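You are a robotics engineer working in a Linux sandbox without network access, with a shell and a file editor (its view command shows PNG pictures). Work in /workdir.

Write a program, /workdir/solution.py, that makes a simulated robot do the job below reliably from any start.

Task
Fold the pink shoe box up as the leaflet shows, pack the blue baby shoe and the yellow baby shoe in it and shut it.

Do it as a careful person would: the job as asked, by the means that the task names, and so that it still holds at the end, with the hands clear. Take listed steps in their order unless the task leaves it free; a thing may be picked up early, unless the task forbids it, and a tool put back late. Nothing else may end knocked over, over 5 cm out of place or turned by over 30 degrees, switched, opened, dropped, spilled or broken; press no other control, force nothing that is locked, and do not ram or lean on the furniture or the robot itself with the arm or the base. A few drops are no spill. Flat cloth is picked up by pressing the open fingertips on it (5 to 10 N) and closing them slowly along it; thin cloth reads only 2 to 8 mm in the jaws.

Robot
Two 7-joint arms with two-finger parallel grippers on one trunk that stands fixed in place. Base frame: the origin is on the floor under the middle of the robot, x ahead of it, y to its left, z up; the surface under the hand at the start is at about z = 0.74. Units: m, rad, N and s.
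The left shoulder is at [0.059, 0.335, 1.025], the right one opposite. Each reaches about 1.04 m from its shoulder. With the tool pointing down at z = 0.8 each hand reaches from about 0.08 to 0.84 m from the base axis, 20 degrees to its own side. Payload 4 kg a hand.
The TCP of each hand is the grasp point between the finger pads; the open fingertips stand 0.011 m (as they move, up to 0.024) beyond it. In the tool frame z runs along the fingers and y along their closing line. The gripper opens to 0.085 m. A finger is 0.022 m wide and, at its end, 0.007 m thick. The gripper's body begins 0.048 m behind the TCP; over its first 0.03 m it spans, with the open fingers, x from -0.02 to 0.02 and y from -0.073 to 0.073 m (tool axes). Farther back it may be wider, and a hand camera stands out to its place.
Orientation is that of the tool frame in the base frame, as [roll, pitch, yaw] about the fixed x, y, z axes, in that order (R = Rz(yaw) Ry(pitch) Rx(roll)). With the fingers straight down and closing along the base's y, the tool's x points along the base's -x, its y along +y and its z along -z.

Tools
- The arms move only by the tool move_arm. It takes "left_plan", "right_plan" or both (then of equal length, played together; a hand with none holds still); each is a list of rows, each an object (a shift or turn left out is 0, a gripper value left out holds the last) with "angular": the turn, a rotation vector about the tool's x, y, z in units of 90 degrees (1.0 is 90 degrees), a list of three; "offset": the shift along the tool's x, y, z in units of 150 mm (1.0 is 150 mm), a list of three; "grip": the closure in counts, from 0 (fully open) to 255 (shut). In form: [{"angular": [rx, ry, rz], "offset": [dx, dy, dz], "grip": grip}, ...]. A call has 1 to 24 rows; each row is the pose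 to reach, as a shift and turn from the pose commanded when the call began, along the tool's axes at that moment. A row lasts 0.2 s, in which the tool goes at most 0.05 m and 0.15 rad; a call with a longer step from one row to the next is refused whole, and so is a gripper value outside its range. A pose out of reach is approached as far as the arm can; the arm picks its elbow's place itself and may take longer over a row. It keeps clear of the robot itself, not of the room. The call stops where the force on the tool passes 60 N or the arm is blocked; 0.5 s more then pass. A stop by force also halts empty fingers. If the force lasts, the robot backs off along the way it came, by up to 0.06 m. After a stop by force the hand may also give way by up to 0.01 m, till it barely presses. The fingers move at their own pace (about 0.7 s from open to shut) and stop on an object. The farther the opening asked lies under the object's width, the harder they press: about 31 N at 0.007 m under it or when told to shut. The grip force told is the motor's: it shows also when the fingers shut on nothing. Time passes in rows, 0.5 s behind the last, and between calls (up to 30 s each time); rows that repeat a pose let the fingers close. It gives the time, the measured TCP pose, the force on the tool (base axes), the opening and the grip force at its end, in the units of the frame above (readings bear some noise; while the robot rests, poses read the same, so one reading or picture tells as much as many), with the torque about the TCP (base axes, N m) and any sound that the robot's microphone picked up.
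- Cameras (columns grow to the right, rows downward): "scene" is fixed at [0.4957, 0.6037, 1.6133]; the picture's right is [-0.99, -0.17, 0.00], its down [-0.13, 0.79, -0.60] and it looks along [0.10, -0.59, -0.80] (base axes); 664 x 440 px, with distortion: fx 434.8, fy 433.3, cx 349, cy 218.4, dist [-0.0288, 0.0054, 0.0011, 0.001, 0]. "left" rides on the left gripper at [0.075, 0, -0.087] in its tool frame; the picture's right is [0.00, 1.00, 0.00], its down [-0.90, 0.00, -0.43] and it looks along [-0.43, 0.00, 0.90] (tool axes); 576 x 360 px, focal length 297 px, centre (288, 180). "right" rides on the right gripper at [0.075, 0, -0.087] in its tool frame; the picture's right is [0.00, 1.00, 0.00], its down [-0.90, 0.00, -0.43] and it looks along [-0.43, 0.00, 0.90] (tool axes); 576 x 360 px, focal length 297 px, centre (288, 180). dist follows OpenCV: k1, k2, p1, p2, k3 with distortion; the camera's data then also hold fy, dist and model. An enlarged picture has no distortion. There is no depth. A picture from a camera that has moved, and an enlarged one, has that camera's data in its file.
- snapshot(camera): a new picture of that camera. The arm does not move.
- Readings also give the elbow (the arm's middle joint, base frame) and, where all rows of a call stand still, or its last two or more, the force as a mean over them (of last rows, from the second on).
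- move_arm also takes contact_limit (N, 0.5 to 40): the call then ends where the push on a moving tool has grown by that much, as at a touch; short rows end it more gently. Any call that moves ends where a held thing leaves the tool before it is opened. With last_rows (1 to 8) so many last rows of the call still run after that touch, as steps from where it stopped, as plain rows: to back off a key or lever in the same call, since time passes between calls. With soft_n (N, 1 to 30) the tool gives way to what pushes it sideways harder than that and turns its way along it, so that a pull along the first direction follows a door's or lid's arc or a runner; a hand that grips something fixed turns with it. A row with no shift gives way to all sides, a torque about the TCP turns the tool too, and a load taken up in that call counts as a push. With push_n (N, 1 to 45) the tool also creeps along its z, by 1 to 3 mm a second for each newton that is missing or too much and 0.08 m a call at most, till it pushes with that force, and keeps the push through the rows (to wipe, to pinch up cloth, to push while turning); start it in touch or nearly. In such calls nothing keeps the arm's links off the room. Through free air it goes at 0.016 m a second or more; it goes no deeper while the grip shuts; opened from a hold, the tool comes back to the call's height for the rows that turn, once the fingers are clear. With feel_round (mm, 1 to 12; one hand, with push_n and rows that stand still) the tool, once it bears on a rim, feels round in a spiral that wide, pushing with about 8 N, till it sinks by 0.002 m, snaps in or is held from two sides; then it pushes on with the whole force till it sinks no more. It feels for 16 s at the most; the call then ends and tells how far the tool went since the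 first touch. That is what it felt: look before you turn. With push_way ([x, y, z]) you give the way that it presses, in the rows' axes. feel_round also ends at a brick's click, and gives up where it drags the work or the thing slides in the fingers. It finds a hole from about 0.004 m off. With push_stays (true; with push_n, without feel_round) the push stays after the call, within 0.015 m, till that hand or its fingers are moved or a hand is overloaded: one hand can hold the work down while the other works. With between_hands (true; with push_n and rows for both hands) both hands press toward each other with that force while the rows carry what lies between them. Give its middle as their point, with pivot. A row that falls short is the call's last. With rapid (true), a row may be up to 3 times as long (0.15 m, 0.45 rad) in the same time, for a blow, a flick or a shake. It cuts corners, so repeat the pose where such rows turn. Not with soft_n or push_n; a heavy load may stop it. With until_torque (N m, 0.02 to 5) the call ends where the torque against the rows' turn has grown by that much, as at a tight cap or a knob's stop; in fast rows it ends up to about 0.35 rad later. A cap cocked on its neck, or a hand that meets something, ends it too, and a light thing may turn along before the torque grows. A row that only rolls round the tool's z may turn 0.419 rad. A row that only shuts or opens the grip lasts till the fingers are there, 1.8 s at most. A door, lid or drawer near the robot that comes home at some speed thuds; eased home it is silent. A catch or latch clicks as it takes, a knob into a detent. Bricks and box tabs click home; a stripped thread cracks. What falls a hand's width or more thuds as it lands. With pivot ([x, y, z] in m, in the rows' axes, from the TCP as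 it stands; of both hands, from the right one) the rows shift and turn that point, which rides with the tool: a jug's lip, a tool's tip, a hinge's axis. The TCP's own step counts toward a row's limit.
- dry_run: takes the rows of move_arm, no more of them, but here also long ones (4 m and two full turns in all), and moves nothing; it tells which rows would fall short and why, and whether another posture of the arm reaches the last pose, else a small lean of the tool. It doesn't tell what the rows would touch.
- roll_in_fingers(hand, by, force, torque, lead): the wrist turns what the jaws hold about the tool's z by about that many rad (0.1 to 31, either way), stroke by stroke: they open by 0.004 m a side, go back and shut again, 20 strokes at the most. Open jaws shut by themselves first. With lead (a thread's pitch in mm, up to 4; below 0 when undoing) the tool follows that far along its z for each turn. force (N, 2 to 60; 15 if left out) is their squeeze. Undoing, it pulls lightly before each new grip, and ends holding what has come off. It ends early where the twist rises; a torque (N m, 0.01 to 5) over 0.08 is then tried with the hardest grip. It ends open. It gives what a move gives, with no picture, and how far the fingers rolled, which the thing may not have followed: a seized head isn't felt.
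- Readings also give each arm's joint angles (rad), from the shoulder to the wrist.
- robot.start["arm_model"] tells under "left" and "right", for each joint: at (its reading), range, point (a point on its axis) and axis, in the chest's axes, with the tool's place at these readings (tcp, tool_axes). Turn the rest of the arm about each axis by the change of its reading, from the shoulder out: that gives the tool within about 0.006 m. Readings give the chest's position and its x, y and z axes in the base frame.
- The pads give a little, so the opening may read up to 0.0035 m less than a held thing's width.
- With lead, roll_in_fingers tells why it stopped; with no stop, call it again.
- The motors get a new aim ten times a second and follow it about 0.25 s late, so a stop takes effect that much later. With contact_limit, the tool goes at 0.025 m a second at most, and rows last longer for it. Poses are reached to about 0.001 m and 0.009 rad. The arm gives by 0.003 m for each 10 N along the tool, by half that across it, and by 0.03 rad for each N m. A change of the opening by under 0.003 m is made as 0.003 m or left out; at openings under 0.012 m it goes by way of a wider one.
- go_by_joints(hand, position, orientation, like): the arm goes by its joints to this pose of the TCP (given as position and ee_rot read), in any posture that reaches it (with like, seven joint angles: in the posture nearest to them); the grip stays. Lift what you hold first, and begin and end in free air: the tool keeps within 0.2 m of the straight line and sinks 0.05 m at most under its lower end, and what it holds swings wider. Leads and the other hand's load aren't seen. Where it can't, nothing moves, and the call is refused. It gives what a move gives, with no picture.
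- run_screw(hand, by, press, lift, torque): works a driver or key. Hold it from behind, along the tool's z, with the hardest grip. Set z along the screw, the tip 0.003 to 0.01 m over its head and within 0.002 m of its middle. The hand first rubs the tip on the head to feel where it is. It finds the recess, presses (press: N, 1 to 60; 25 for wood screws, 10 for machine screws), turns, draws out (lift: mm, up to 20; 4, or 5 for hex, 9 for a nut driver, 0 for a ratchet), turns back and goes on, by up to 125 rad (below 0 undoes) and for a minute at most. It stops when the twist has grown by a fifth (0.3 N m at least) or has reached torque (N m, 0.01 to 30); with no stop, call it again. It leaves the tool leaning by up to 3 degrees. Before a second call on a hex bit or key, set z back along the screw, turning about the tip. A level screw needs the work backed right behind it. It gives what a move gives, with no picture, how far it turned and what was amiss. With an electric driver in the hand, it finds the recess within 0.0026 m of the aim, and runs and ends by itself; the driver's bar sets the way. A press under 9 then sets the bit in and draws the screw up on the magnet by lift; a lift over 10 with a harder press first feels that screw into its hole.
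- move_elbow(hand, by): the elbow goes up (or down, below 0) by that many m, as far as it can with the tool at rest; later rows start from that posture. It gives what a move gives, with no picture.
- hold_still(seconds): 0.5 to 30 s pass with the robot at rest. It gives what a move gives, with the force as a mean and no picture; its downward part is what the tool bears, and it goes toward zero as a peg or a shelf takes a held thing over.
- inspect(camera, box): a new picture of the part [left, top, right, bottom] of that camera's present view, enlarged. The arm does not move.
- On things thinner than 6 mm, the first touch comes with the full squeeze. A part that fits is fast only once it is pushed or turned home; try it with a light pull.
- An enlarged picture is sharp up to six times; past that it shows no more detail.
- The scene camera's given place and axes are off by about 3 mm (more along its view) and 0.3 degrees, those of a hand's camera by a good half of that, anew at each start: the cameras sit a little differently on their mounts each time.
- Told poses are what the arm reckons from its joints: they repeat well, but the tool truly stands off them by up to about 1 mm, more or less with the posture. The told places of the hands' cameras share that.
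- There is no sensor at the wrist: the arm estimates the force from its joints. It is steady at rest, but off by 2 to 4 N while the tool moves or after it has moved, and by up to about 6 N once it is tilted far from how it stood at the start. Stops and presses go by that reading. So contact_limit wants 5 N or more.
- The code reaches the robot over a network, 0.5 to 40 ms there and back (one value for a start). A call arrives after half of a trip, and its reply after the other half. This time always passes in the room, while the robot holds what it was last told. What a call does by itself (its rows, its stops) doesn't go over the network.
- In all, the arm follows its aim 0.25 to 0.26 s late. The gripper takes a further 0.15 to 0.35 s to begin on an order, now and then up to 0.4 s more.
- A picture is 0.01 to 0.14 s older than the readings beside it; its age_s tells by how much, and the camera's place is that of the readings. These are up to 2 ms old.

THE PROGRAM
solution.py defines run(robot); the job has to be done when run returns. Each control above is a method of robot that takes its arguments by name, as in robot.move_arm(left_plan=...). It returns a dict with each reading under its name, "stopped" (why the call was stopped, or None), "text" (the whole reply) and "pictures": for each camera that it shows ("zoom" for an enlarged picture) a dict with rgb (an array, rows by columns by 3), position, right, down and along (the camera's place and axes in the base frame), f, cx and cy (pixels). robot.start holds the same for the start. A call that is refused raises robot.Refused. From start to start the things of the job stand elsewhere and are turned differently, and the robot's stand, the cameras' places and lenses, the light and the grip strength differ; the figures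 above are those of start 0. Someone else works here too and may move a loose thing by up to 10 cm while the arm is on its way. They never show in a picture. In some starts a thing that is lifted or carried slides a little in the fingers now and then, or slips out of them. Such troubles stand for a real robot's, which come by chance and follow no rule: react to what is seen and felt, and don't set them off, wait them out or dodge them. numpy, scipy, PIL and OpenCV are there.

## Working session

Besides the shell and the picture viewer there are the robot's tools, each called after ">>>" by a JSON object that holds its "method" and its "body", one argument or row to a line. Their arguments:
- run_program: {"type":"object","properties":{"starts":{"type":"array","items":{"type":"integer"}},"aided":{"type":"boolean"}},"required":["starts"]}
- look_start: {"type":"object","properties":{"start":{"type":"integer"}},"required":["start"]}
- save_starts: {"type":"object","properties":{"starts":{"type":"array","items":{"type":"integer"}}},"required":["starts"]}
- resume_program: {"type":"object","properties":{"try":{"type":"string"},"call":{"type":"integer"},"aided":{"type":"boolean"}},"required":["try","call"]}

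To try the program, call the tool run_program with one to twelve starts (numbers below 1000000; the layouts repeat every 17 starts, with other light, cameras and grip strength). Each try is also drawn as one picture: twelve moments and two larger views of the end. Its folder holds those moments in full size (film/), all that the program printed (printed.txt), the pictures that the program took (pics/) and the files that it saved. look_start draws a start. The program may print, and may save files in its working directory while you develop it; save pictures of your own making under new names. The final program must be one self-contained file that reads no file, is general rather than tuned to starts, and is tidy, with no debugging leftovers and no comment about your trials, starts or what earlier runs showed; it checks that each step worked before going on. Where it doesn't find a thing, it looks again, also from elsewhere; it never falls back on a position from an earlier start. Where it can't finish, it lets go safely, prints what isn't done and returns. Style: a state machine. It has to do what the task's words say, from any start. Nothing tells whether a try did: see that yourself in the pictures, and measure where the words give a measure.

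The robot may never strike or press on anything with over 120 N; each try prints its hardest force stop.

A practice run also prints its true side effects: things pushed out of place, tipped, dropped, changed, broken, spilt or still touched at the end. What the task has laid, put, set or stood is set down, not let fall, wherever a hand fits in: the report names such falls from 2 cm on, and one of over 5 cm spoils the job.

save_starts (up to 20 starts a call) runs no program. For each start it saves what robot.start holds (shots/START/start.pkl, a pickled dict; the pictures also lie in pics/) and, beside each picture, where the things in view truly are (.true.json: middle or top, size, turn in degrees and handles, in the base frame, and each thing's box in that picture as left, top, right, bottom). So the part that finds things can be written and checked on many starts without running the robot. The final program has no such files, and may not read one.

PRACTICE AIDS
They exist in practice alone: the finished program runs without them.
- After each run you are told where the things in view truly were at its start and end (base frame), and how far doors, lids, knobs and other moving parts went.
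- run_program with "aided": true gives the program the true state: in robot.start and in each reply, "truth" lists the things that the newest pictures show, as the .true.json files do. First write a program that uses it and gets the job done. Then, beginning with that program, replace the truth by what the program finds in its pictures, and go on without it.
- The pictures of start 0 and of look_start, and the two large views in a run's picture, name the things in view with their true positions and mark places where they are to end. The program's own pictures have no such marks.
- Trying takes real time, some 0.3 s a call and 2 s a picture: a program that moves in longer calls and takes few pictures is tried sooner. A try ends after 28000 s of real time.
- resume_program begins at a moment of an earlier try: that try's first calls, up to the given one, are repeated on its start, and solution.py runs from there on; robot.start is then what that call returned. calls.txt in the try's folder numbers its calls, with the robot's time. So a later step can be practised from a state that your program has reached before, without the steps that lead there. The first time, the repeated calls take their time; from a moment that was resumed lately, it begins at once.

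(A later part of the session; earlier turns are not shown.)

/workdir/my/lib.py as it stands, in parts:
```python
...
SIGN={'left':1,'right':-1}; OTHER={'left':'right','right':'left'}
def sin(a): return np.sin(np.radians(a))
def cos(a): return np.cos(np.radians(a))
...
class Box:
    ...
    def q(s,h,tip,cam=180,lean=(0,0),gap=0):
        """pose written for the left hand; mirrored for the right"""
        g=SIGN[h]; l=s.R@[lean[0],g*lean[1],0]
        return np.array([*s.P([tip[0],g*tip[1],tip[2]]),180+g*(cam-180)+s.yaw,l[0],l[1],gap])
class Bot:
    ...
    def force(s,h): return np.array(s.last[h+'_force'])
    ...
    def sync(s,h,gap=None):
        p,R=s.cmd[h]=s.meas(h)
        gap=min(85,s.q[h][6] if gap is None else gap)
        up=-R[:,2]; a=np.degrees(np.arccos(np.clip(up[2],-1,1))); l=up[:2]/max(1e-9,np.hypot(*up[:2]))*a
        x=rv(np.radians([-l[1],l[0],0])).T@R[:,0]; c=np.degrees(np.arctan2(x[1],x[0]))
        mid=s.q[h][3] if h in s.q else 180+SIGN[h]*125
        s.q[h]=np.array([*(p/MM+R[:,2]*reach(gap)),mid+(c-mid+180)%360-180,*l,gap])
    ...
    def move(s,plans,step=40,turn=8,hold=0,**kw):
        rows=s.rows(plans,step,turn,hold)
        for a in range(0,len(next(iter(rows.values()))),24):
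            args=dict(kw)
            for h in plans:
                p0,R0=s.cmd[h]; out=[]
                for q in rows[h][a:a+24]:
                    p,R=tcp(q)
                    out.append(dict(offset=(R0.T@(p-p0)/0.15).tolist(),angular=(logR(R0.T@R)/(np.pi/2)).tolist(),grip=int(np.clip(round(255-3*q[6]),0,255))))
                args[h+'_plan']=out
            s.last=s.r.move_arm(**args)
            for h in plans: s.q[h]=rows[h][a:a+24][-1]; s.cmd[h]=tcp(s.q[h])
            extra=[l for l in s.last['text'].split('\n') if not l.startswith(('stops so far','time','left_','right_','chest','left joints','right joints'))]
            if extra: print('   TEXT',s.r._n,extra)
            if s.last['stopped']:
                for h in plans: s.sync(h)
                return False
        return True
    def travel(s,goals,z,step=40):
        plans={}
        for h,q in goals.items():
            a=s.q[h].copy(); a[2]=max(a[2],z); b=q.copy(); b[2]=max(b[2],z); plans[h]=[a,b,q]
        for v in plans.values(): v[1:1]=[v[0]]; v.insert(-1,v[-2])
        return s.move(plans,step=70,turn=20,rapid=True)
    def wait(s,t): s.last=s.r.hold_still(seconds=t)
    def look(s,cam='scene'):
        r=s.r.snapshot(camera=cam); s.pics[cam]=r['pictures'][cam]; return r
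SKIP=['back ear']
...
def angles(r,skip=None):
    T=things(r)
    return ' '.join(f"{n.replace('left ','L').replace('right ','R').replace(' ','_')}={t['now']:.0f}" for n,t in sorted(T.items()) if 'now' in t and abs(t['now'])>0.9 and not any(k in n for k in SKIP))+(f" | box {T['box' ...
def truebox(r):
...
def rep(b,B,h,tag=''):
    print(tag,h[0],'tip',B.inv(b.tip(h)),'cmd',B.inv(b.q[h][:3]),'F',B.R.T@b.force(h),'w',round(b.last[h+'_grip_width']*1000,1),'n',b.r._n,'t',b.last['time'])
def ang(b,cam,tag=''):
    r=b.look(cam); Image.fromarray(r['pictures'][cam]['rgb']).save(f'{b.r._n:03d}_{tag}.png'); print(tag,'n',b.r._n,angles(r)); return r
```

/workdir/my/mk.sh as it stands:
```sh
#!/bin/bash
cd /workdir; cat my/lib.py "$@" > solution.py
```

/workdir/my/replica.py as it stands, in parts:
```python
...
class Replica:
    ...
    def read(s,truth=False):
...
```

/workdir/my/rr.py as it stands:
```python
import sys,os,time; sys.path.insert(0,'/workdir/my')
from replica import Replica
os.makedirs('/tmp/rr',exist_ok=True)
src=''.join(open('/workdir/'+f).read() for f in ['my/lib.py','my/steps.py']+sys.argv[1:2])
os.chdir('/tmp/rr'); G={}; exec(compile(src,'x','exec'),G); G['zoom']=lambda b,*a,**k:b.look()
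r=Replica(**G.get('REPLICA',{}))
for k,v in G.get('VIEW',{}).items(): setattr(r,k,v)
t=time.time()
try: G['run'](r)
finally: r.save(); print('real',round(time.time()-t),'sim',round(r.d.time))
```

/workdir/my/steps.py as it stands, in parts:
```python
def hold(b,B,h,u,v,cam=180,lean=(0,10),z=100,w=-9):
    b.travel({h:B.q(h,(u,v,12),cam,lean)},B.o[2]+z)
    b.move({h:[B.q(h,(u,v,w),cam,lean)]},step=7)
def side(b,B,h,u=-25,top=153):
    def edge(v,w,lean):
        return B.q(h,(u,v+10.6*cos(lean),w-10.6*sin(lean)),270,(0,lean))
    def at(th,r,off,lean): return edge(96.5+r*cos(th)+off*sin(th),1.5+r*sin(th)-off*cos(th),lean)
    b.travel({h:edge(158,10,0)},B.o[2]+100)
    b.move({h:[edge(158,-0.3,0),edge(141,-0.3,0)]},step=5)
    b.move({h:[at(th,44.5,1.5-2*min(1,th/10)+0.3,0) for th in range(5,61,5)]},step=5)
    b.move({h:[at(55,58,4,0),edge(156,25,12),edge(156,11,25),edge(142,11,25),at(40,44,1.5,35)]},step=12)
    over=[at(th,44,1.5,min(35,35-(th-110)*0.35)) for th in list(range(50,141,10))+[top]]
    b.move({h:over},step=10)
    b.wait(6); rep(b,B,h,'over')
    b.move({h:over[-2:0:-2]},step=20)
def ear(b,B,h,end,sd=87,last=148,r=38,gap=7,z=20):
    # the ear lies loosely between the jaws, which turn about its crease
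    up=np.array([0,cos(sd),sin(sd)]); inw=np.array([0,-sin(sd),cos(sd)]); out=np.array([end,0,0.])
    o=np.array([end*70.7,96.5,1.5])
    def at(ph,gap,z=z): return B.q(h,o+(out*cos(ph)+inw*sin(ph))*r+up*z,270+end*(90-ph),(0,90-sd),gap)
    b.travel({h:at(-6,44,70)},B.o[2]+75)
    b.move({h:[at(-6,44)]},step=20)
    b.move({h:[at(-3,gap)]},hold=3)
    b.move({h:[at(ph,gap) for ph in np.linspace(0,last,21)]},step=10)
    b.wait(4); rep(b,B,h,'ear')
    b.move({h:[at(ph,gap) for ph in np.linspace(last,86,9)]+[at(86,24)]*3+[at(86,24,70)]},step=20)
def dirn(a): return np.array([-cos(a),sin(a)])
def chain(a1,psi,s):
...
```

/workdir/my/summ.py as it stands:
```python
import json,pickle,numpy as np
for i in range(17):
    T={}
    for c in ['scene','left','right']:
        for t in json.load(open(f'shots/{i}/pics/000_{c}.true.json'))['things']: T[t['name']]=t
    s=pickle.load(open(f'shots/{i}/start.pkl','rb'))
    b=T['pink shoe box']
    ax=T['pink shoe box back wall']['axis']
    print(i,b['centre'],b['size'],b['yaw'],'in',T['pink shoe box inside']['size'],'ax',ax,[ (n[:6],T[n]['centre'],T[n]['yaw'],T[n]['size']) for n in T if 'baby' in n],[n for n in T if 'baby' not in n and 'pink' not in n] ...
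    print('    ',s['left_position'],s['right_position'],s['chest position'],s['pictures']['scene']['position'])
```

View /workdir/my/leaf.png

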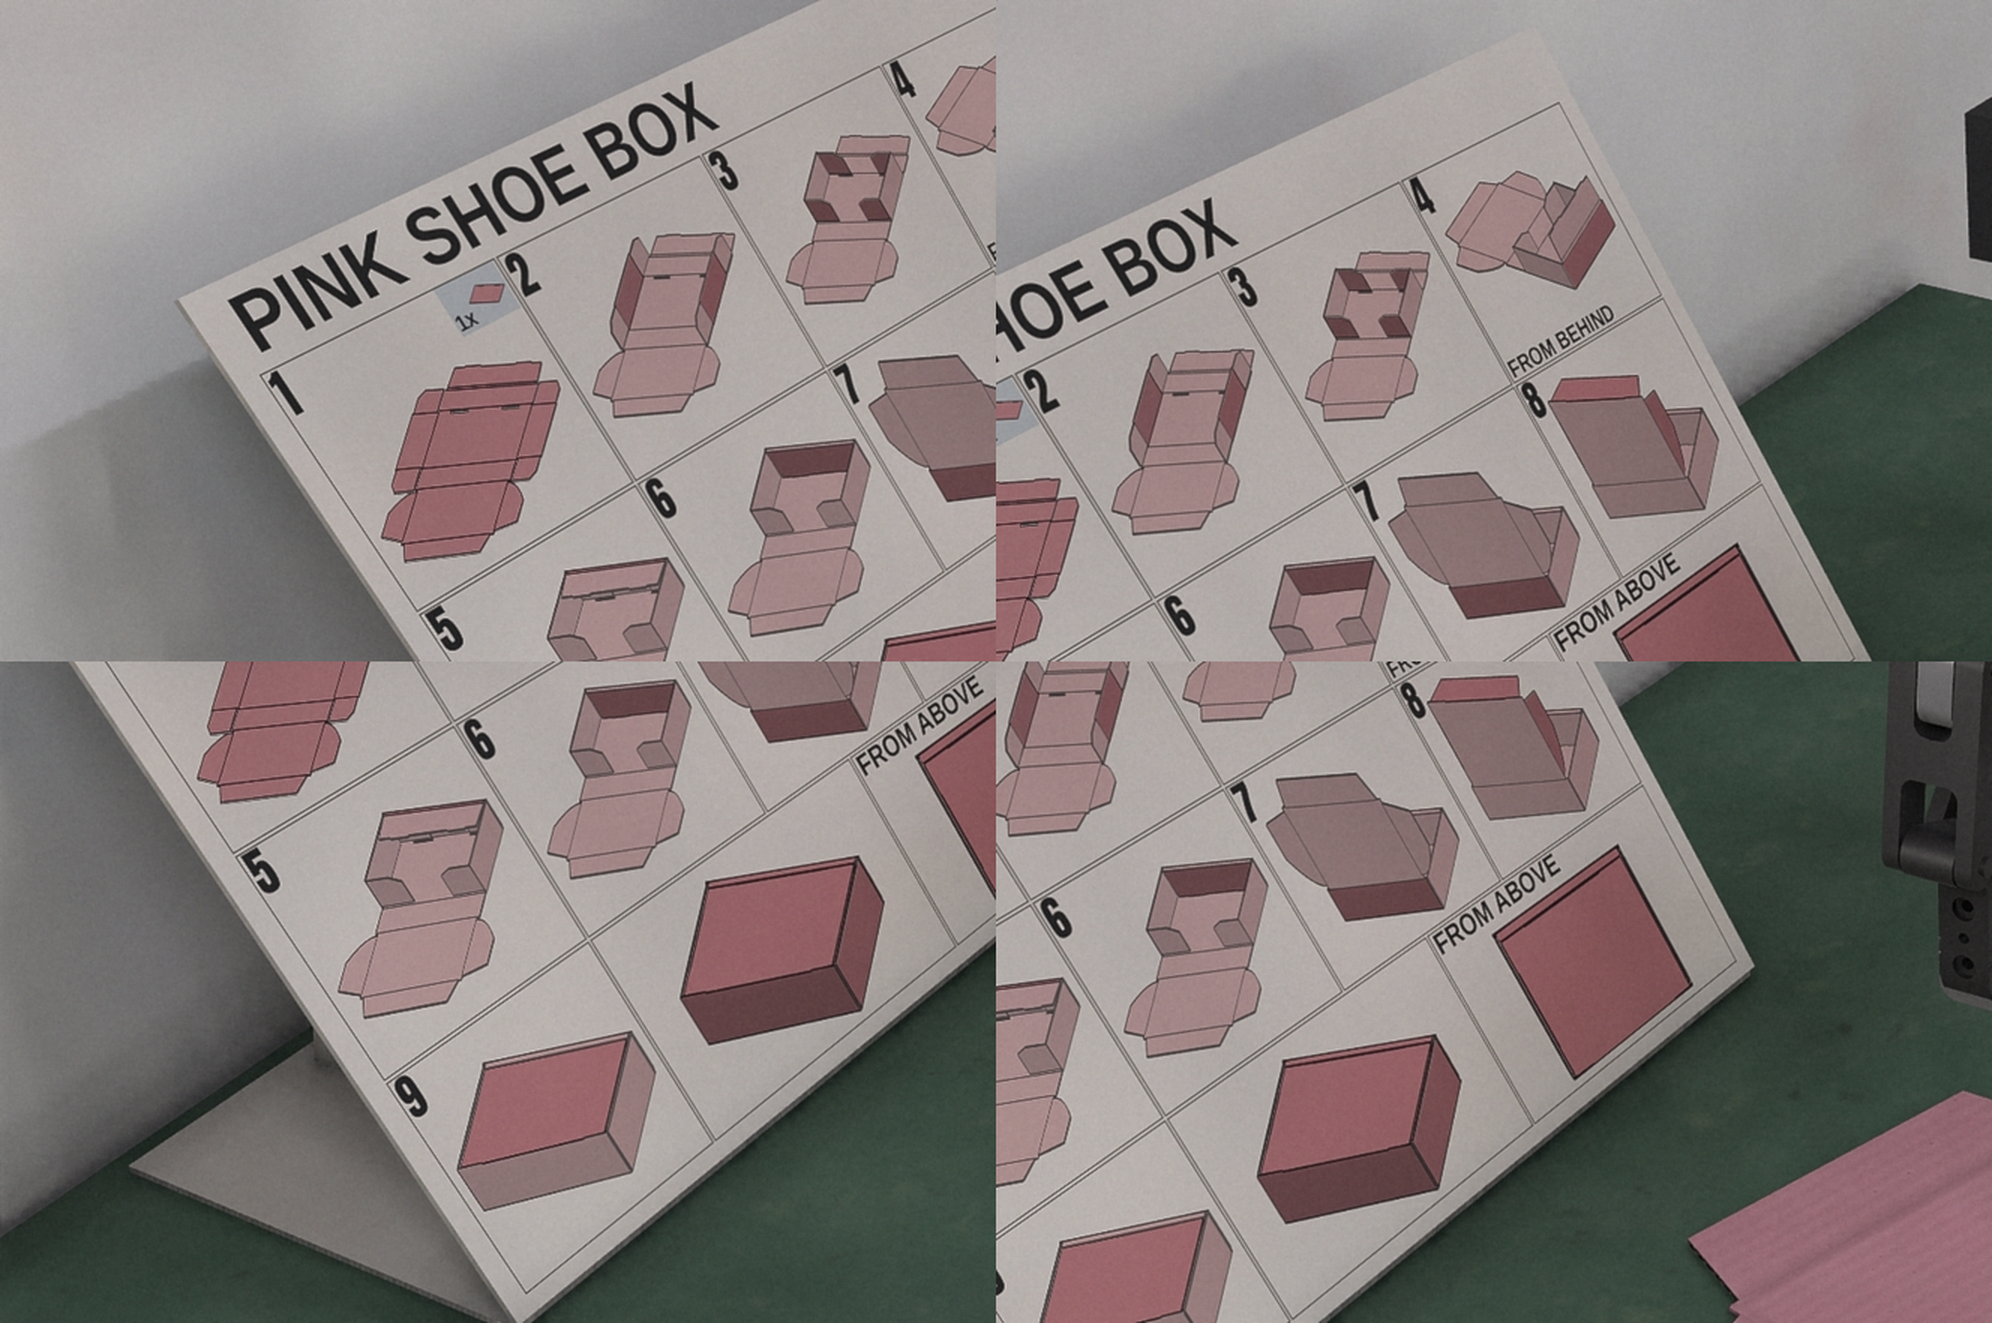

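```bash
cd /workdir && ls runs/020_start15 runs/020_start15/pics | head -100; cat runs/020_start15/printed.txt | cut -c1-260; python3 my/summ.py
```

```text
runs/020_start15:
012_side.png
023_side.png
034_ear.png
042_ear.png
053_ear.png
061_ear.png
071_pried.png
073_hooked.png
075_up.png
078_open.png
080_down.png
082_down.png
084_down.png
086_pinch.png
089_end.png
calls.txt
end.png
film
film.png
pics
printed.txt
solution.py

runs/020_start15/pics:
000_left.json
000_left.png
000_right.json
000_right.png
000_scene.json
000_scene.png
015_left.json
015_left.png
030_right.json
030_right.png
046_right.json
046_right.png
058_right.json
058_right.png
072_left.json
072_left.png
083_left.json
083_left.png
086_left.json
086_left.png
095_right.json
095_right.png
098_right.json
098_right.png
100_right.json
100_right.png
103_right.json
103_right.png
105_right.json
105_right.png
107_right.json
107_right.png
110_right.json
110_right.png
112_right.json
112_right.png
115_right.json
115_right.png
117_zoom.json
117_zoom.png
[440.8  15.4 740. ] -8.29218270352307
over l tip [-24.9  69.7  22.5] cmd [-25.   67.9  19.2] F [-0.9  5.6  6.4] w 0.0 n 10 t 24.6
side n 12 Lback_ear=-12 Lfront_ear=-12 Lside=86 | box [0.441, 0.014, 0.741] -98.0 tilt 0
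over r tip [-25.2 -70.6  21.8] cmd [-25.  -67.9  19.2] F [ 0.8 -8.6  5.7] w 0.0 n 21 t 51.2
side n 23 Lback_ear=-12 Lfront_ear=-12 Lside=85 Rback_ear=-12 Rfront_ear=-12 Rside=86 | box [0.442, 0.017, 0.741] -99.0 tilt 0
ear r tip [-37.9 -77.   22.9] cmd [-38.5 -77.4  22.5] F [-0.5  1.2  0.6] w 7.6 n 32 t 78.2
ear n 34 Lback_ear=-12 Lfront_ear=-12 Rfront_ear=83 Rside=80 | box [0.443, 0.016, 0.742] -99.0 tilt 0
ear r tip [ 38.6 -78.   22.3] cmd [ 38.5 -77.4  22.5] F [0.6 1.2 0.1] w 6.4 n 40 t 102.8
ear n 42 Lback_ear=-12 Lside=85 Rback_ear=84 Rfront_ear=83 Rside=81 | box [0.443, 0.016, 0.742] -99.0 tilt 0
ear l tip [-37.8  76.7  22.3] cmd [-38.5  77.4  22.5] F [ 1.9 -1.8 -2.4] w 7.2 n 51 t 133.4
ear n 53 back_wall=-1 Lfront_ear=81 Lside=82 Rback_ear=84 Rfront_ear=83 | box [0.443, 0.016, 0.742] -99.0 tilt 0
ear l tip [38.3 77.6 22.3] cmd [38.5 77.4 22.5] F [-0.7 -0.4 -1.9] w 7.6 n 59 t 158.8
ear n 61 Lback_ear=84 Lfront_ear=81 Lside=80 Rback_ear=84 Rfront_ear=83 Rside=81 | box [0.444, 0.016, 0.742] -99.0 tilt 0
[443.2  16.  740. ] -8.637717435827813 Lback_ear=84 Lfront_ear=81 Lside=80 Rback_ear=84 Rfront_ear=83 Rside=81 | box [0.443, 0.016, 0.742] -99.0 tilt 0 63
pried n 71 inner_wall=5 Lfront_ear=81 Lside=80 Rfront_ear=83 Rside=81 wall_top=6 | box [0.444, 0.015, 0.741] -98.0 tilt 0
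   TEXT 72 ['right hand out of reach, approached as far as the arm can: row 21 (row 21: the arm would meet the other arm; short by 0.004 m and 0.0 rad)']
hooked n 73 front_wall=10 inner_wall=29 Lfront_ear=81 Lside=80 Rfront_ear=83 Rside=81 wall_top=49 | box [0.445, 0.015, 0.741] -98.0 tilt 0
   TEXT 74 ['right hand out of reach, approached as far as the arm can: row 1 (row 1: the arm would meet the other arm; short by 0.004 m and 0.0 rad)']
up r tip [-141.7  -25.1   47.2] cmd [-49.3 -25.   58.2] F [-3.3 -0.1  0.5] w 0.0 n 74 t 192.8
up n 75 front_wall=10 inner_wall=29 Lfront_ear=81 Lside=80 Rfront_ear=83 Rside=81 wall_top=49 | box [0.446, 0.015, 0.741] -98.0 tilt 0
   TEXT 76 ['right hand out of reach, approached as far as the arm can: row 3 (row 3: the arm would meet the other arm; short by 0.0 m and 0.052 rad)']
open n 78 front_wall=12 inner_wall=25 Lfront_ear=81 Lside=80 Rfront_ear=83 Rside=81 wall_top=54 | box [0.446, 0.015, 0.741] -98.0 tilt 0
down r tip [-147.3  -46.9   33. ] cmd [-64. -25.  43.] F [-3.6  0.1  4. ] w 46.7 n 79 t 199.1
down n 80 front_wall=1 inner_wall=25 Lfront_ear=81 Lside=80 Rfront_ear=83 Rside=81 wall_top=64 | box [0.446, 0.014, 0.741] -98.0 tilt 0
down r tip [-146.9  -47.7   20.1] cmd [-65.3 -25.   29.9] F [-2.8 -0.4  4.6] w 37.6 n 81 t 201.0
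down n 82 inner_wall=24 Lfront_ear=81 Lside=80 Rfront_ear=83 Rside=81 wall_top=64 | box [0.446, 0.014, 0.741] -98.0 tilt 0
down r tip [-146.8  -44.4   18.3] cmd [-70.6 -25.   20.3] F [-3.   8.3 15.1] w 17.6 n 83 t 202.5
down n 84 inner_wall=25 Lfront_ear=81 Lside=80 Rfront_ear=83 Rside=81 wall_top=61 | box [0.446, 0.014, 0.741] -98.0 tilt 0
pinch r tip [-147.7  -45.6   17.5] cmd [-70.6 -25.   20.3] F [-4.2  9.4 15.5] w 0.0 n 85 t 204.9
pinch n 86 inner_wall=24 Lfront_ear=81 Lside=80 Rfront_ear=83 Rside=81 wall_top=55 | box [0.448, 0.012, 0.741] -96.0 tilt 0
end n 89 inner_wall=12 Lfront_ear=81 Lside=80 Rfront_ear=83 Rside=81 wall_top=34 | box [0.449, 0.014, 0.741] -98.0 tilt 0
inner_wall=12 Lfront_ear=81 Lside=80 Rfront_ear=82 Rside=81 wall_top=34 | box [0.448, 0.014, 0.742] -98.0 tilt 0 91
0 [0.545, -0.054, 0.741] [0.193, 0.148, 0.003] -51.0 in [0.166, 0.111] ax [0.62, -0.78, 0.0] [('blue b', [0.525, 0.328, 0.755], 90.0, [0.105, 0.048, 0.031]), ('yellow', [0.461, -0.306, 0.755], 69.0, [0.105, 0.048, 0.031])] [] 16
     [0.5146, 0.1749, 0.9768] [0.491, -0.2333, 1.0415] [-0.0, -0.0, 1.0246] [0.4957 0.6037 1.6133]
1 [0.518, 0.039, 0.741] [0.193, 0.148, 0.003] -114.0 in [0.166, 0.111] ax [-0.41, -0.91, 0.0] [('blue b', [0.496, 0.306, 0.755], 29.0, [0.105, 0.048, 0.031]), ('yellow', [0.509, -0.271, 0.755], 53.0, [0.105, 0.048, 0.031])] [] 16
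     [0.4277, 0.1698, 1.0667] [0.5189, -0.1618, 0.9895] [0.0, -0.0002, 1.0247] [0.0542 1.0213 2.1191]
2 [0.393, -0.05, 0.741] [0.193, 0.148, 0.003] -82.0 in [0.166, 0.111] ax [0.15, -0.99, 0.0] [('blue b', [0.386, 0.227, 0.755], 92.0, [0.105, 0.048, 0.031]), ('yellow', [0.396, -0.303, 0.755], 90.0, [0.105, 0.048, 0.031])] ['duster'] 16
     [0.514, 0.1768, 0.9849] [0.488, -0.2399, 1.0571] [-0.0003, -0.0002, 1.0248] [0.1955 0.9618 1.5942]
3 [0.53, -0.022, 0.741] [0.193, 0.148, 0.003] -125.0 in [0.166, 0.111] ax [-0.58, -0.82, 0.0] [('blue b', [0.479, 0.315, 0.755], -103.0, [0.105, 0.048, 0.031]), ('yellow', [0.479, -0.325, 0.755], 159.0, [0.105, 0.048, 0.031])] [] 16
     [0.4897, 0.2357, 1.0651] [0.4775, -0.2597, 1.0329] [-0.0001, -0.0, 1.0249] [0.3361 0.6774 1.5129]
4 [0.392, 0.0, 0.741] [0.193, 0.148, 0.003] -102.0 in [0.166, 0.111] ax [-0.21, -0.98, 0.0] [('blue b', [0.35, 0.251, 0.755], -110.0, [0.105, 0.048, 0.031]), ('yellow', [0.431, -0.234, 0.755], 122.0, [0.105, 0.048, 0.031])] [] 16
     [0.5153, 0.1718, 1.0317] [0.4867, -0.2427, 1.0478] [0.0001, -0.0, 1.0247] [0.2779 0.6407 1.5199]
5 [0.457, 0.133, 0.741] [0.193, 0.148, 0.003] -97.0 in [0.166, 0.111] ax [-0.13, -0.99, 0.0] [('blue b', [0.501, 0.353, 0.755], -149.0, [0.105, 0.048, 0.031]), ('yellow', [0.499, -0.262, 0.755], -58.0, [0.105, 0.048, 0.031])] ['duster'] 16
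     [0.4945, 0.337, 1.0276] [0.374, -0.0414, 1.0738] [0.0, -0.0001, 1.0249] [0.4373 1.135  1.5789]
6 [0.378, -0.061, 0.741] [0.193, 0.148, 0.003] -107.0 in [0.166, 0.111] ax [-0.29, -0.96, 0.0] [('blue b', [0.371, 0.266, 0.755], -139.0, [0.105, 0.048, 0.031]), ('yellow', [0.407, -0.352, 0.755], -42.0, [0.105, 0.048, 0.031])] [] 16
     [0.4527, 0.0801, 1.0387] [0.4647, -0.2813, 1.0599] [0.0, -0.0001, 1.0249] [0.1527 0.6733 1.4025]
7 [0.392, 0.076, 0.741] [0.193, 0.148, 0.003] -107.0 in [0.166, 0.111] ax [-0.29, -0.96, 0.0] [('blue b', [0.411, 0.32, 0.755], -156.0, [0.105, 0.048, 0.031]), ('yellow', [0.484, -0.183, 0.755], -146.0, [0.105, 0.048, 0.031])] [] 16
     [0.4739, 0.2665, 1.0299] [0.4446, -0.1176, 1.0644] [0.0, 0.0001, 1.0245] [ 0.3353 -0.6231  1.3842]
8 [0.397, -0.03, 0.741] [0.193, 0.148, 0.003] -109.0 in [0.166, 0.111] ax [-0.33, -0.94, 0.0] [('blue b', [0.396, 0.256, 0.755], 73.0, [0.105, 0.048, 0.031]), ('yellow', [0.401, -0.305, 0.755], 74.0, [0.105, 0.048, 0.031])] ['leaflet'] 16
     [0.5203, 0.1569, 1.0289] [0.4784, -0.2581, 1.0538] [0.0001, -0.0001, 1.0247] [ 0.2109 -0.7697  1.3706]
9 [0.533, -0.041, 0.741] [0.193, 0.148, 0.003] -126.0 in [0.166, 0.111] ax [-0.59, -0.81, 0.0] [('blue b', [0.44, 0.238, 0.755], 173.0, [0.105, 0.048, 0.031]), ('yellow', [0.404, -0.268, 0.755], -59.0, [0.105, 0.048, 0.031])] ['duster'] 16
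     [0.4994, 0.2141, 1.0025] [0.4644, -0.2829, 1.038] [0.0, 0.0, 1.0249] [0.2667 0.9373 1.6968]
10 [0.374, -0.026, 0.741] [0.193, 0.148, 0.003] -58.0 in [0.166, 0.111] ax [0.53, -0.85, 0.0] [('blue b', [0.356, 0.257, 0.755], -124.0, [0.105, 0.048, 0.031]), ('yellow', [0.362, -0.313, 0.755], -143.0, [0.105, 0.048, 0.031])] [] 16
     [0.4358, 0.1475, 1.0676] [0.4671, -0.2771, 1.015] [0.0002, -0.0, 1.0249] [0.3712 0.7137 1.4773]
11 [0.499, -0.011, 0.741] [0.193, 0.148, 0.003] -117.0 in [0.166, 0.111] ax [-0.46, -0.89, 0.0] [('blue b', [0.519, 0.291, 0.755], 117.0, [0.105, 0.048, 0.031]), ('yellow', [0.493, -0.294, 0.755], -120.0, [0.105, 0.048, 0.031])] [] 16
     [0.5003, 0.2119, 1.0565] [0.511, -0.1864, 0.9899] [-0.0001, 0.0, 1.0249] [0.3594 0.7453 1.3716]
12 [0.545, 0.053, 0.741] [0.193, 0.148, 0.003] -94.0 in [0.166, 0.111] ax [-0.07, -1.0, 0.0] [('blue b', [0.452, 0.314, 0.755], -102.0, [0.105, 0.048, 0.031]), ('yellow', [0.454, -0.322, 0.755], -84.0, [0.105, 0.048, 0.031])] [] 16
     [0.4981, 0.2178, 1.062] [0.5102, -0.1872, 0.9866] [0.0002, -0.0, 1.0248] [0.1701 0.707  1.3864]
13 [0.525, -0.114, 0.741] [0.193, 0.148, 0.003] -60.0 in [0.166, 0.111] ax [0.5, -0.87, 0.0] [('blue b', [0.492, 0.157, 0.755], -1.0, [0.105, 0.048, 0.031]), ('yellow', [0.475, -0.378, 0.755], 35.0, [0.105, 0.048, 0.031])] [] 16
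     [0.3748, 0.0322, 1.04] [0.4752, -0.409, 1.0163] [0.0, 0.0, 1.0249] [0.071  0.742  1.6509]
14 [0.41, 0.033, 0.741] [0.193, 0.148, 0.003] -63.0 in [0.166, 0.111] ax [0.46, -0.89, 0.0] [('blue b', [0.384, 0.413, 0.755], -122.0, [0.105, 0.048, 0.031]), ('yellow', [0.402, -0.229, 0.755], 110.0, [0.105, 0.048, 0.031])] [] 16
     [0.4597, 0.2901, 1.0202] [0.5165, -0.1683, 1.0155] [-0.0001, -0.0001, 1.0248] [ 0.4298 -0.644   1.4768]
15 [0.441, 0.015, 0.741] [0.193, 0.148, 0.003] -98.0 in [0.166, 0.111] ax [-0.14, -0.99, 0.0] [('blue b', [0.403, 0.27, 0.755], -162.0, [0.105, 0.048, 0.031]), ('yellow', [0.401, -0.229, 0.755], 150.0, [0.105, 0.048, 0.031])] ['duster'] 16
     [0.5392, 0.2822, 0.9803] [0.4903, -0.2335, 1.0235] [0.0002, -0.0001, 1.0249] [ 0.3697 -0.7527  1.3498]
16 [0.472, -0.105, 0.741] [0.193, 0.148, 0.003] -99.0 in [0.166, 0.111] ax [-0.15, -0.99, 0.0] [('blue b', [0.488, 0.204, 0.755], -56.0, [0.105, 0.048, 0.031]), ('yellow', [0.434, -0.357, 0.755], 86.0, [0.105, 0.048, 0.031])] [] 16
     [0.5382, 0.0747, 1.0516] [0.4306, -0.3324, 1.0667] [-0.0, 0.0001, 1.0247] [0.1904 0.9292 1.577 ]
```

```bash
cd /workdir && python3 -c "
import pickle,numpy as np
np.set_printoptions(precision=3,suppress=True,linewidth=200)
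s=pickle.load(open('shots/15/start.pkl','rb'))
print([k for k in s]); 
for h in ('left','right'):
    m=s['arm_model'][h]
    print(h,type(m), m.keys() if isinstance(m,dict) else len(m))
    for k,v in m.items():
        if isinstance(v,list) and isinstance(v[0],dict):
            for j in v: print('  ',j)
        else: print(k,v)
print(s['text'])
"
```

```text
['stopped', 'text', 'time', 'left_position', 'left_ee_rot', 'left_force', 'left_wrist_torque', 'left_grip_width', 'left_grasp_force', 'left_joint angles', 'left_elbow', 'right_position', 'right_ee_rot', 'right_force', 'right_wrist_torque', 'right_grip_width', 'right_grasp_force', 'right_joint angles', 'right_elbow', 'chest position', 'chest axes', 'pictures', 'arm_model']
left <class 'dict'> dict_keys(['at', 'range', 'point', 'axis', 'slides', 'tcp', 'tool_axes'])
at [-0.49951, 0.70546, -1.09554, 1.44635, 0.62902, 1.36956, 2.51938]
range [[-3.05433, 3.05433], [-2.19911, 2.19911], [-3.05433, 3.05433], [0.03491, 2.53073], [-3.05433, 3.05433], [-2.04204, 2.04204], [-3.05433, 3.05433]]
point [[0.06, 0.33, -0.1284], [0.0574, 0.3347, 0.0], [0.1741, 0.4056, 0.1602], [0.2915, 0.4664, 0.324], [0.4551, 0.3428, 0.286], [0.5394, 0.2823, 0.2648], [0.5393, 0.2821, 0.0974]]
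axis [[0.0, 0.0, -1.0], [-0.479, 0.8778, 0.0], [0.5692, 0.3105, 0.7613], [0.3751, 0.7259, -0.5765], [0.7967, -0.5704, -0.1999], [0.5821, 0.8131, -0.0001], [-0.0001, 0.0, -1.0]]
slides [False, False, False, False, False, False, False]
tcp [0.5393, 0.2821, -0.0447]
tool_axes [[-1.0, -0.0008, 0.0001], [-0.0008, 1.0, 0.0], [-0.0001, 0.0, -1.0]]
right <class 'dict'> dict_keys(['at', 'range', 'point', 'axis', 'slides', 'tcp', 'tool_axes'])
at [-0.45117, 0.5592, -1.10497, 1.49505, 0.50248, 1.39609, 2.46318]
range [[-3.05433, 3.05433], [-2.19911, 2.19911], [-3.05433, 3.05433], [0.03491, 2.53073], [-3.05433, 3.05433], [-2.04204, 2.04204], [-3.05433, 3.05433]]
point [[0.06, -0.33, -0.1284], [0.0577, -0.3348, 0.0], [0.1553, -0.3892, 0.1783], [0.2526, -0.4332, 0.3597], [0.4093, -0.2996, 0.3266], [0.4903, -0.2339, 0.3082], [0.4903, -0.2338, 0.1407]]
axis [[0.0, 0.0, 1.0], [0.436, 0.9, 0.0], [-0.4774, 0.2313, -0.8477], [-0.4858, 0.7344, 0.4739], [-0.7662, -0.6187, 0.1734], [-0.6283, 0.7779, -0.0004], [-0.0005, 0.0001, 1.0]]
slides [False, False, False, False, False, False, False]
tcp [0.4904, -0.2338, -0.0013]
tool_axes [[-1.0, -0.001, -0.0005], [-0.001, 1.0, -0.0001], [0.0005, -0.0001, -1.0]]
time: 0.0
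left_position: [0.5392, 0.2822, 0.9803]
left_ee_rot: [3.141, 0.0, -3.14]
left_force: [0.0, 0.0, 0.0]
left_wrist_torque: [0.0, 0.0, 0.0]
left_grip_width: 0.0853
left_grasp_force: 0.0
left_joint angles: [-0.499, 0.705, -1.096, 1.447, 0.628, 1.37, 2.52]
left_elbow: [0.2909, 0.466, 1.349]
right_position: [0.4903, -0.2335, 1.0235]
right_ee_rot: [-3.142, 0.0, -3.14]
right_force: [0.0, 0.0, 0.0]
right_wrist_torque: [0.0, 0.0, 0.0]
right_grip_width: 0.0853
right_grasp_force: 0.1
right_joint angles: [-0.45, 0.559, -1.105, 1.496, 0.503, 1.396, 2.463]
right_elbow: [0.2531, -0.4331, 1.3849]
chest position: [0.0002, -0.0001, 1.0249]
chest axes: [[1.0, 0.0004, 0.0], [-0.0004, 1.0, 0.0], [0.0, 0.0, 1.0]]
```

```bash
cd /workdir && python3 - <<'E'
s=open('my/lib.py').read()
s=s.replace("""            args=dict(kw)
""","""            args=dict(kw)
            if step>48 or turn>8.5: args['rapid']=True
""")
s=s.replace("""            if s.last['stopped']:
                for h in plans: s.sync(h)
                return False
""","""            s.log()
            if s.last['stopped'] or 'out of reach' in s.last['text']:
                for h in plans: s.sync(h)
                return False
""")
s=s.replace("""        return s.move(plans,step=70,turn=20,rapid=True)
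""","""        return s.move(plans,step=70,turn=20)
    def log(s):
        with open('log.txt','a') as f:
            for h in SIGN:
                if h+'_elbow' in s.last: print(s.r._n,s.last['time'],h[0],'q',s.q[h],'F',s.force(h),'el',np.array(s.last[h+'_elbow'])*1000,'j',np.degrees(s.last[h+'_joint angles']).round().astype(int),file=f)
""")
open('my/lib.py','w').write(s)
s=open('my/steps.py').read()
a=s.index('def ear('); b=s.index('def dirn')
s=s[:a]+'''def ear(b,B,h,end,sd=89,last=150,r=45,gap=7,z=20):
    # the ear lies loosely between the jaws, which turn about its crease
    up=np.array([0,cos(sd),sin(sd)]); inw=np.array([0,-sin(sd),cos(sd)]); out=np.array([end,0,0.])
    o=np.array([end*70.7,96.5,1.5])
    def at(ph,gap,z=z,push=0): return B.q(h,o+(out*cos(ph)+inw*sin(ph))*r+up*z+inw*push,270+end*(90-ph),(0,90-sd),gap)
    b.travel({h:at(-8,44)},B.o[2]+75)
    b.move({h:[at(-6,gap)]*4+[at(ph,gap) for ph in np.linspace(0,last,11)]},step=50,turn=20,hold=1)
    b.wait(3.5); rep(b,B,h,'ear')
    b.move({h:[at(ph,gap,push=p) for ph,p in ((135,0),(120,1),(105,2),(92,2),(92,2))]+[at(90,24,push=2)]*4+[at(90,24,75)]},step=50,turn=20)
def square(b,B,goal,press=-2):
    n=int(max(abs(B.yaw-goal.yaw)/3,np.linalg.norm(B.o-goal.o)/8))+1
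    way=[Box(B.o+(goal.o-B.o)*k/n,B.yaw+(goal.yaw-B.yaw)*k/n) for k in range(n+1)]
    def at(X,h,w): return X.q(h,(0,122,w),225-SIGN[h]*X.yaw)
    b.travel({h:at(B,h,15) for h in SIGN},B.o[2]+100)
    b.move({h:[at(B,h,press)] for h in SIGN},step=7,hold=1)
    for h in SIGN: rep(b,B,h,'press')
    b.move({h:[at(X,h,press) for X in way]+[at(goal,h,press),at(goal,h,40),at(goal,h,120)] for h in SIGN})
'''+s[b:]
s=s.replace('top=153','top=158').replace('b.wait(6)','b.wait(5)')
open('my/steps.py','w').write(s)
E
cat > my/e6.py <<'E'
REPLICA=dict(o=(441,15),yaw=-8)
VIEW=dict(views=[(200,35)],centre=(0,0,50))
def run(robot):
    b=Bot(robot); B=truebox(robot.start); print(B.o,B.yaw); SKIP.clear()
    G=Box([B.o[0],B.o[1]*0.8,740],0); square(b,B,G)
    B=truebox(b.look('left')); print('squared',B.o,B.yaw,'goal',G.o)
    for h in ('left','right'):
        o=OTHER[h]
        b.travel({h:B.q(h,(-25,170,100),270),o:B.q(o,(30,35,100),180,(0,10))},840)
        hold(b,B,o,30,35)
        side(b,B,h); ang(b,h,'side')
    for h in ('right','left'):
        o=OTHER[h]
        b.travel({k:B.q(k,(-20,160,110),250,(0,3),44*(k==h)) for k in SIGN},830)
        b.travel({h:B.q(h,(-110,110,90),180,(0,3),44),o:B.q(o,(205,60,90),360,(8,10))},830)
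        hold(b,B,o,205,60,360,(8,10),z=0,w=-5)
        for end in (-1,1):
            ear(b,B,h,end); r=ang(b,h,'ear')
    b.travel({h:B.q(h,(0,140,120),180) for h in SIGN},860)
    r=b.look('left'); B=truebox(r); print(B.o,B.yaw,angles(r),robot._n)
E
time python3 my/rr.py my/e6.py 2>&1 | tail -40; my/mk.sh my/steps.py my/e6.py
```

```text
[441.  15. 740.] -8.0
press l tip [  0.  122.    2.7] cmd [  0. 122.  -2.] F [ 0.   0.  10.9] w 0 n 2 t 3.4
press r tip [   0.  -122.     2.7] cmd [  -0. -122.   -2.] F [ 0.  -0.  10.9] w 0 n 2 t 3.4
squared [440.7  12.3 740. ] -2.884844678939993 goal [441.  12. 740.]
over l tip [-25.   67.5  17.6] cmd [-25.   66.3  16.1] F [-0.   1.6  3.5] w 0 n 13 t 27.9
side n 15 Lback_ear=-81 Lfront_ear=-81 Lside=90 | box [0.44, 0.01, 0.741] -92.4 tilt 0
     . 23 NEAR left module/right cam:0
over r tip [-25.  -67.6  17.7] cmd [-25.  -66.3  16.1] F [-0.1 -1.7  3.8] w 0 n 24 t 52.4
side n 26 Lback_ear=-81 Lfront_ear=-81 Lside=90 Rback_ear=-81 Rfront_ear=-82 Rside=90 | box [0.44, 0.013, 0.741] -93.2 tilt 0
ear r tip [-31.7 -74.4  21.9] cmd [-31.7 -74.4  21.9] F [-0. -0.  0.] w 7.0 n 33 t 70.4
ear n 35 Lback_ear=-81 Lfront_ear=-81 Lside=90 Rback_ear=-81 Rfront_ear=-82 Rside=90 | box [0.44, 0.013, 0.742] -93.2 tilt 0
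ear r tip [ 31.7 -74.4  21.9] cmd [ 31.7 -74.4  21.9] F [ 0. -0.  0.] w 7.0 n 38 t 82.8
ear n 40 Lback_ear=-81 Lfront_ear=-81 Lside=90 Rback_ear=-81 Rfront_ear=-82 Rside=90 | box [0.44, 0.013, 0.742] -93.2 tilt 0
ear l tip [-31.7  74.4  21.9] cmd [-31.7  74.4  21.9] F [-0.  0.  0.] w 7.0 n 47 t 102.6
ear n 49 Lback_ear=-81 Lfront_ear=-81 Lside=90 Rback_ear=-81 Rfront_ear=-82 Rside=90 | box [0.44, 0.013, 0.742] -93.2 tilt 0
ear l tip [31.7 74.4 21.9] cmd [31.7 74.4 21.9] F [0. 0. 0.] w 7.0 n 52 t 115.0
ear n 54 Lback_ear=-81 Lfront_ear=-81 Lside=90 Rback_ear=-81 Rfront_ear=-82 Rside=90 | box [0.44, 0.013, 0.742] -93.2 tilt 0
[440.3  13.3 740. ] -3.222809954370341 Lback_ear=-81 Lfront_ear=-81 Lside=90 Rback_ear=-81 Rfront_ear=-82 Rside=90 | box [0.44, 0.013, 0.741] -93.2 tilt 0 56
real 13 sim 121
real	0m14.114s
user	0m14.032s
sys	0m0.091s
```

```bash
cd /workdir && sed -i 's/top=158/top=153/; s/225-SIGN\[h\]\*X.yaw/225/' my/steps.py && python3 my/rr.py my/e6.py 2>&1 | tail -22 | cut -c1-200; my/mk.sh my/steps.py my/e6.py
```

```text
[441.  15. 740.] -8.0
press l tip [  0.  122.    2.7] cmd [  0. 122.  -2.] F [ 0.   0.  10.9] w 0 n 2 t 3.4
press r tip [   0.  -122.     2.7] cmd [  -0. -122.   -2.] F [ 0.  -0.  10.9] w 0 n 2 t 3.4
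squared [441.   12.2 740. ] -2.771019136537428 goal [441.  12. 740.]
over l tip [-25.2  74.2  23.9] cmd [-25.   67.9  19.2] F [-0.3  8.1 10.9] w 0 n 13 t 27.9
side n 15 Lback_ear=-4 Lfront_ear=-3 Lside=81 | box [0.441, 0.008, 0.741] -92.0 tilt 0
over r tip [-25.2 -73.8  24.1] cmd [-25.  -67.9  19.2] F [-0.3 -7.7 11.2] w 0 n 24 t 52.4
side n 26 Lback_ear=-4 Lfront_ear=-3 Lside=81 Rback_ear=-7 Rfront_ear=-6 Rside=83 | box [0.441, 0.014, 0.741] -93.4 tilt 0
ear r tip [-32.  -73.9  22. ] cmd [-31.7 -74.4  21.9] F [-0.4  0.5  0.2] w 7.1 n 33 t 70.4
ear n 35 Lback_ear=-4 Lfront_ear=-3 Lside=81 Rback_ear=-7 Rfront_ear=86 Rside=83 | box [0.441, 0.014, 0.742] -93.3 tilt 0
ear r tip [ 32.1 -73.9  21.9] cmd [ 31.7 -74.4  21.9] F [0.4 0.5 0.1] w 7.1 n 38 t 82.8
ear n 40 Lback_ear=-4 Lfront_ear=-3 Lside=81 Rback_ear=85 Rfront_ear=86 Rside=83 | box [0.441, 0.014, 0.742] -93.3 tilt 0
ear l tip [-32.   74.   21.9] cmd [-31.7  74.4  21.9] F [-0.3 -0.4  0.1] w 7.2 n 47 t 102.6
ear n 49 Lback_ear=-4 Lfront_ear=84 Lside=82 Rback_ear=85 Rfront_ear=86 Rside=83 | box [0.441, 0.014, 0.742] -93.3 tilt 0
ear l tip [32. 74. 22.] cmd [31.7 74.4 21.9] F [ 0.4 -0.5  0.1] w 7.1 n 52 t 115.0
ear n 54 Lback_ear=84 Lfront_ear=84 Lside=82 Rback_ear=85 Rfront_ear=86 Rside=83 | box [0.441, 0.014, 0.742] -93.2 tilt 0
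[440.7  13.8 740. ] -3.2541912597143767 Lback_ear=84 Lfront_ear=84 Lside=82 Rback_ear=85 Rfront_ear=86 Rside=83 | box [0.441, 0.014, 0.741] -93.2 tilt 0 56
real 16 sim 121
```

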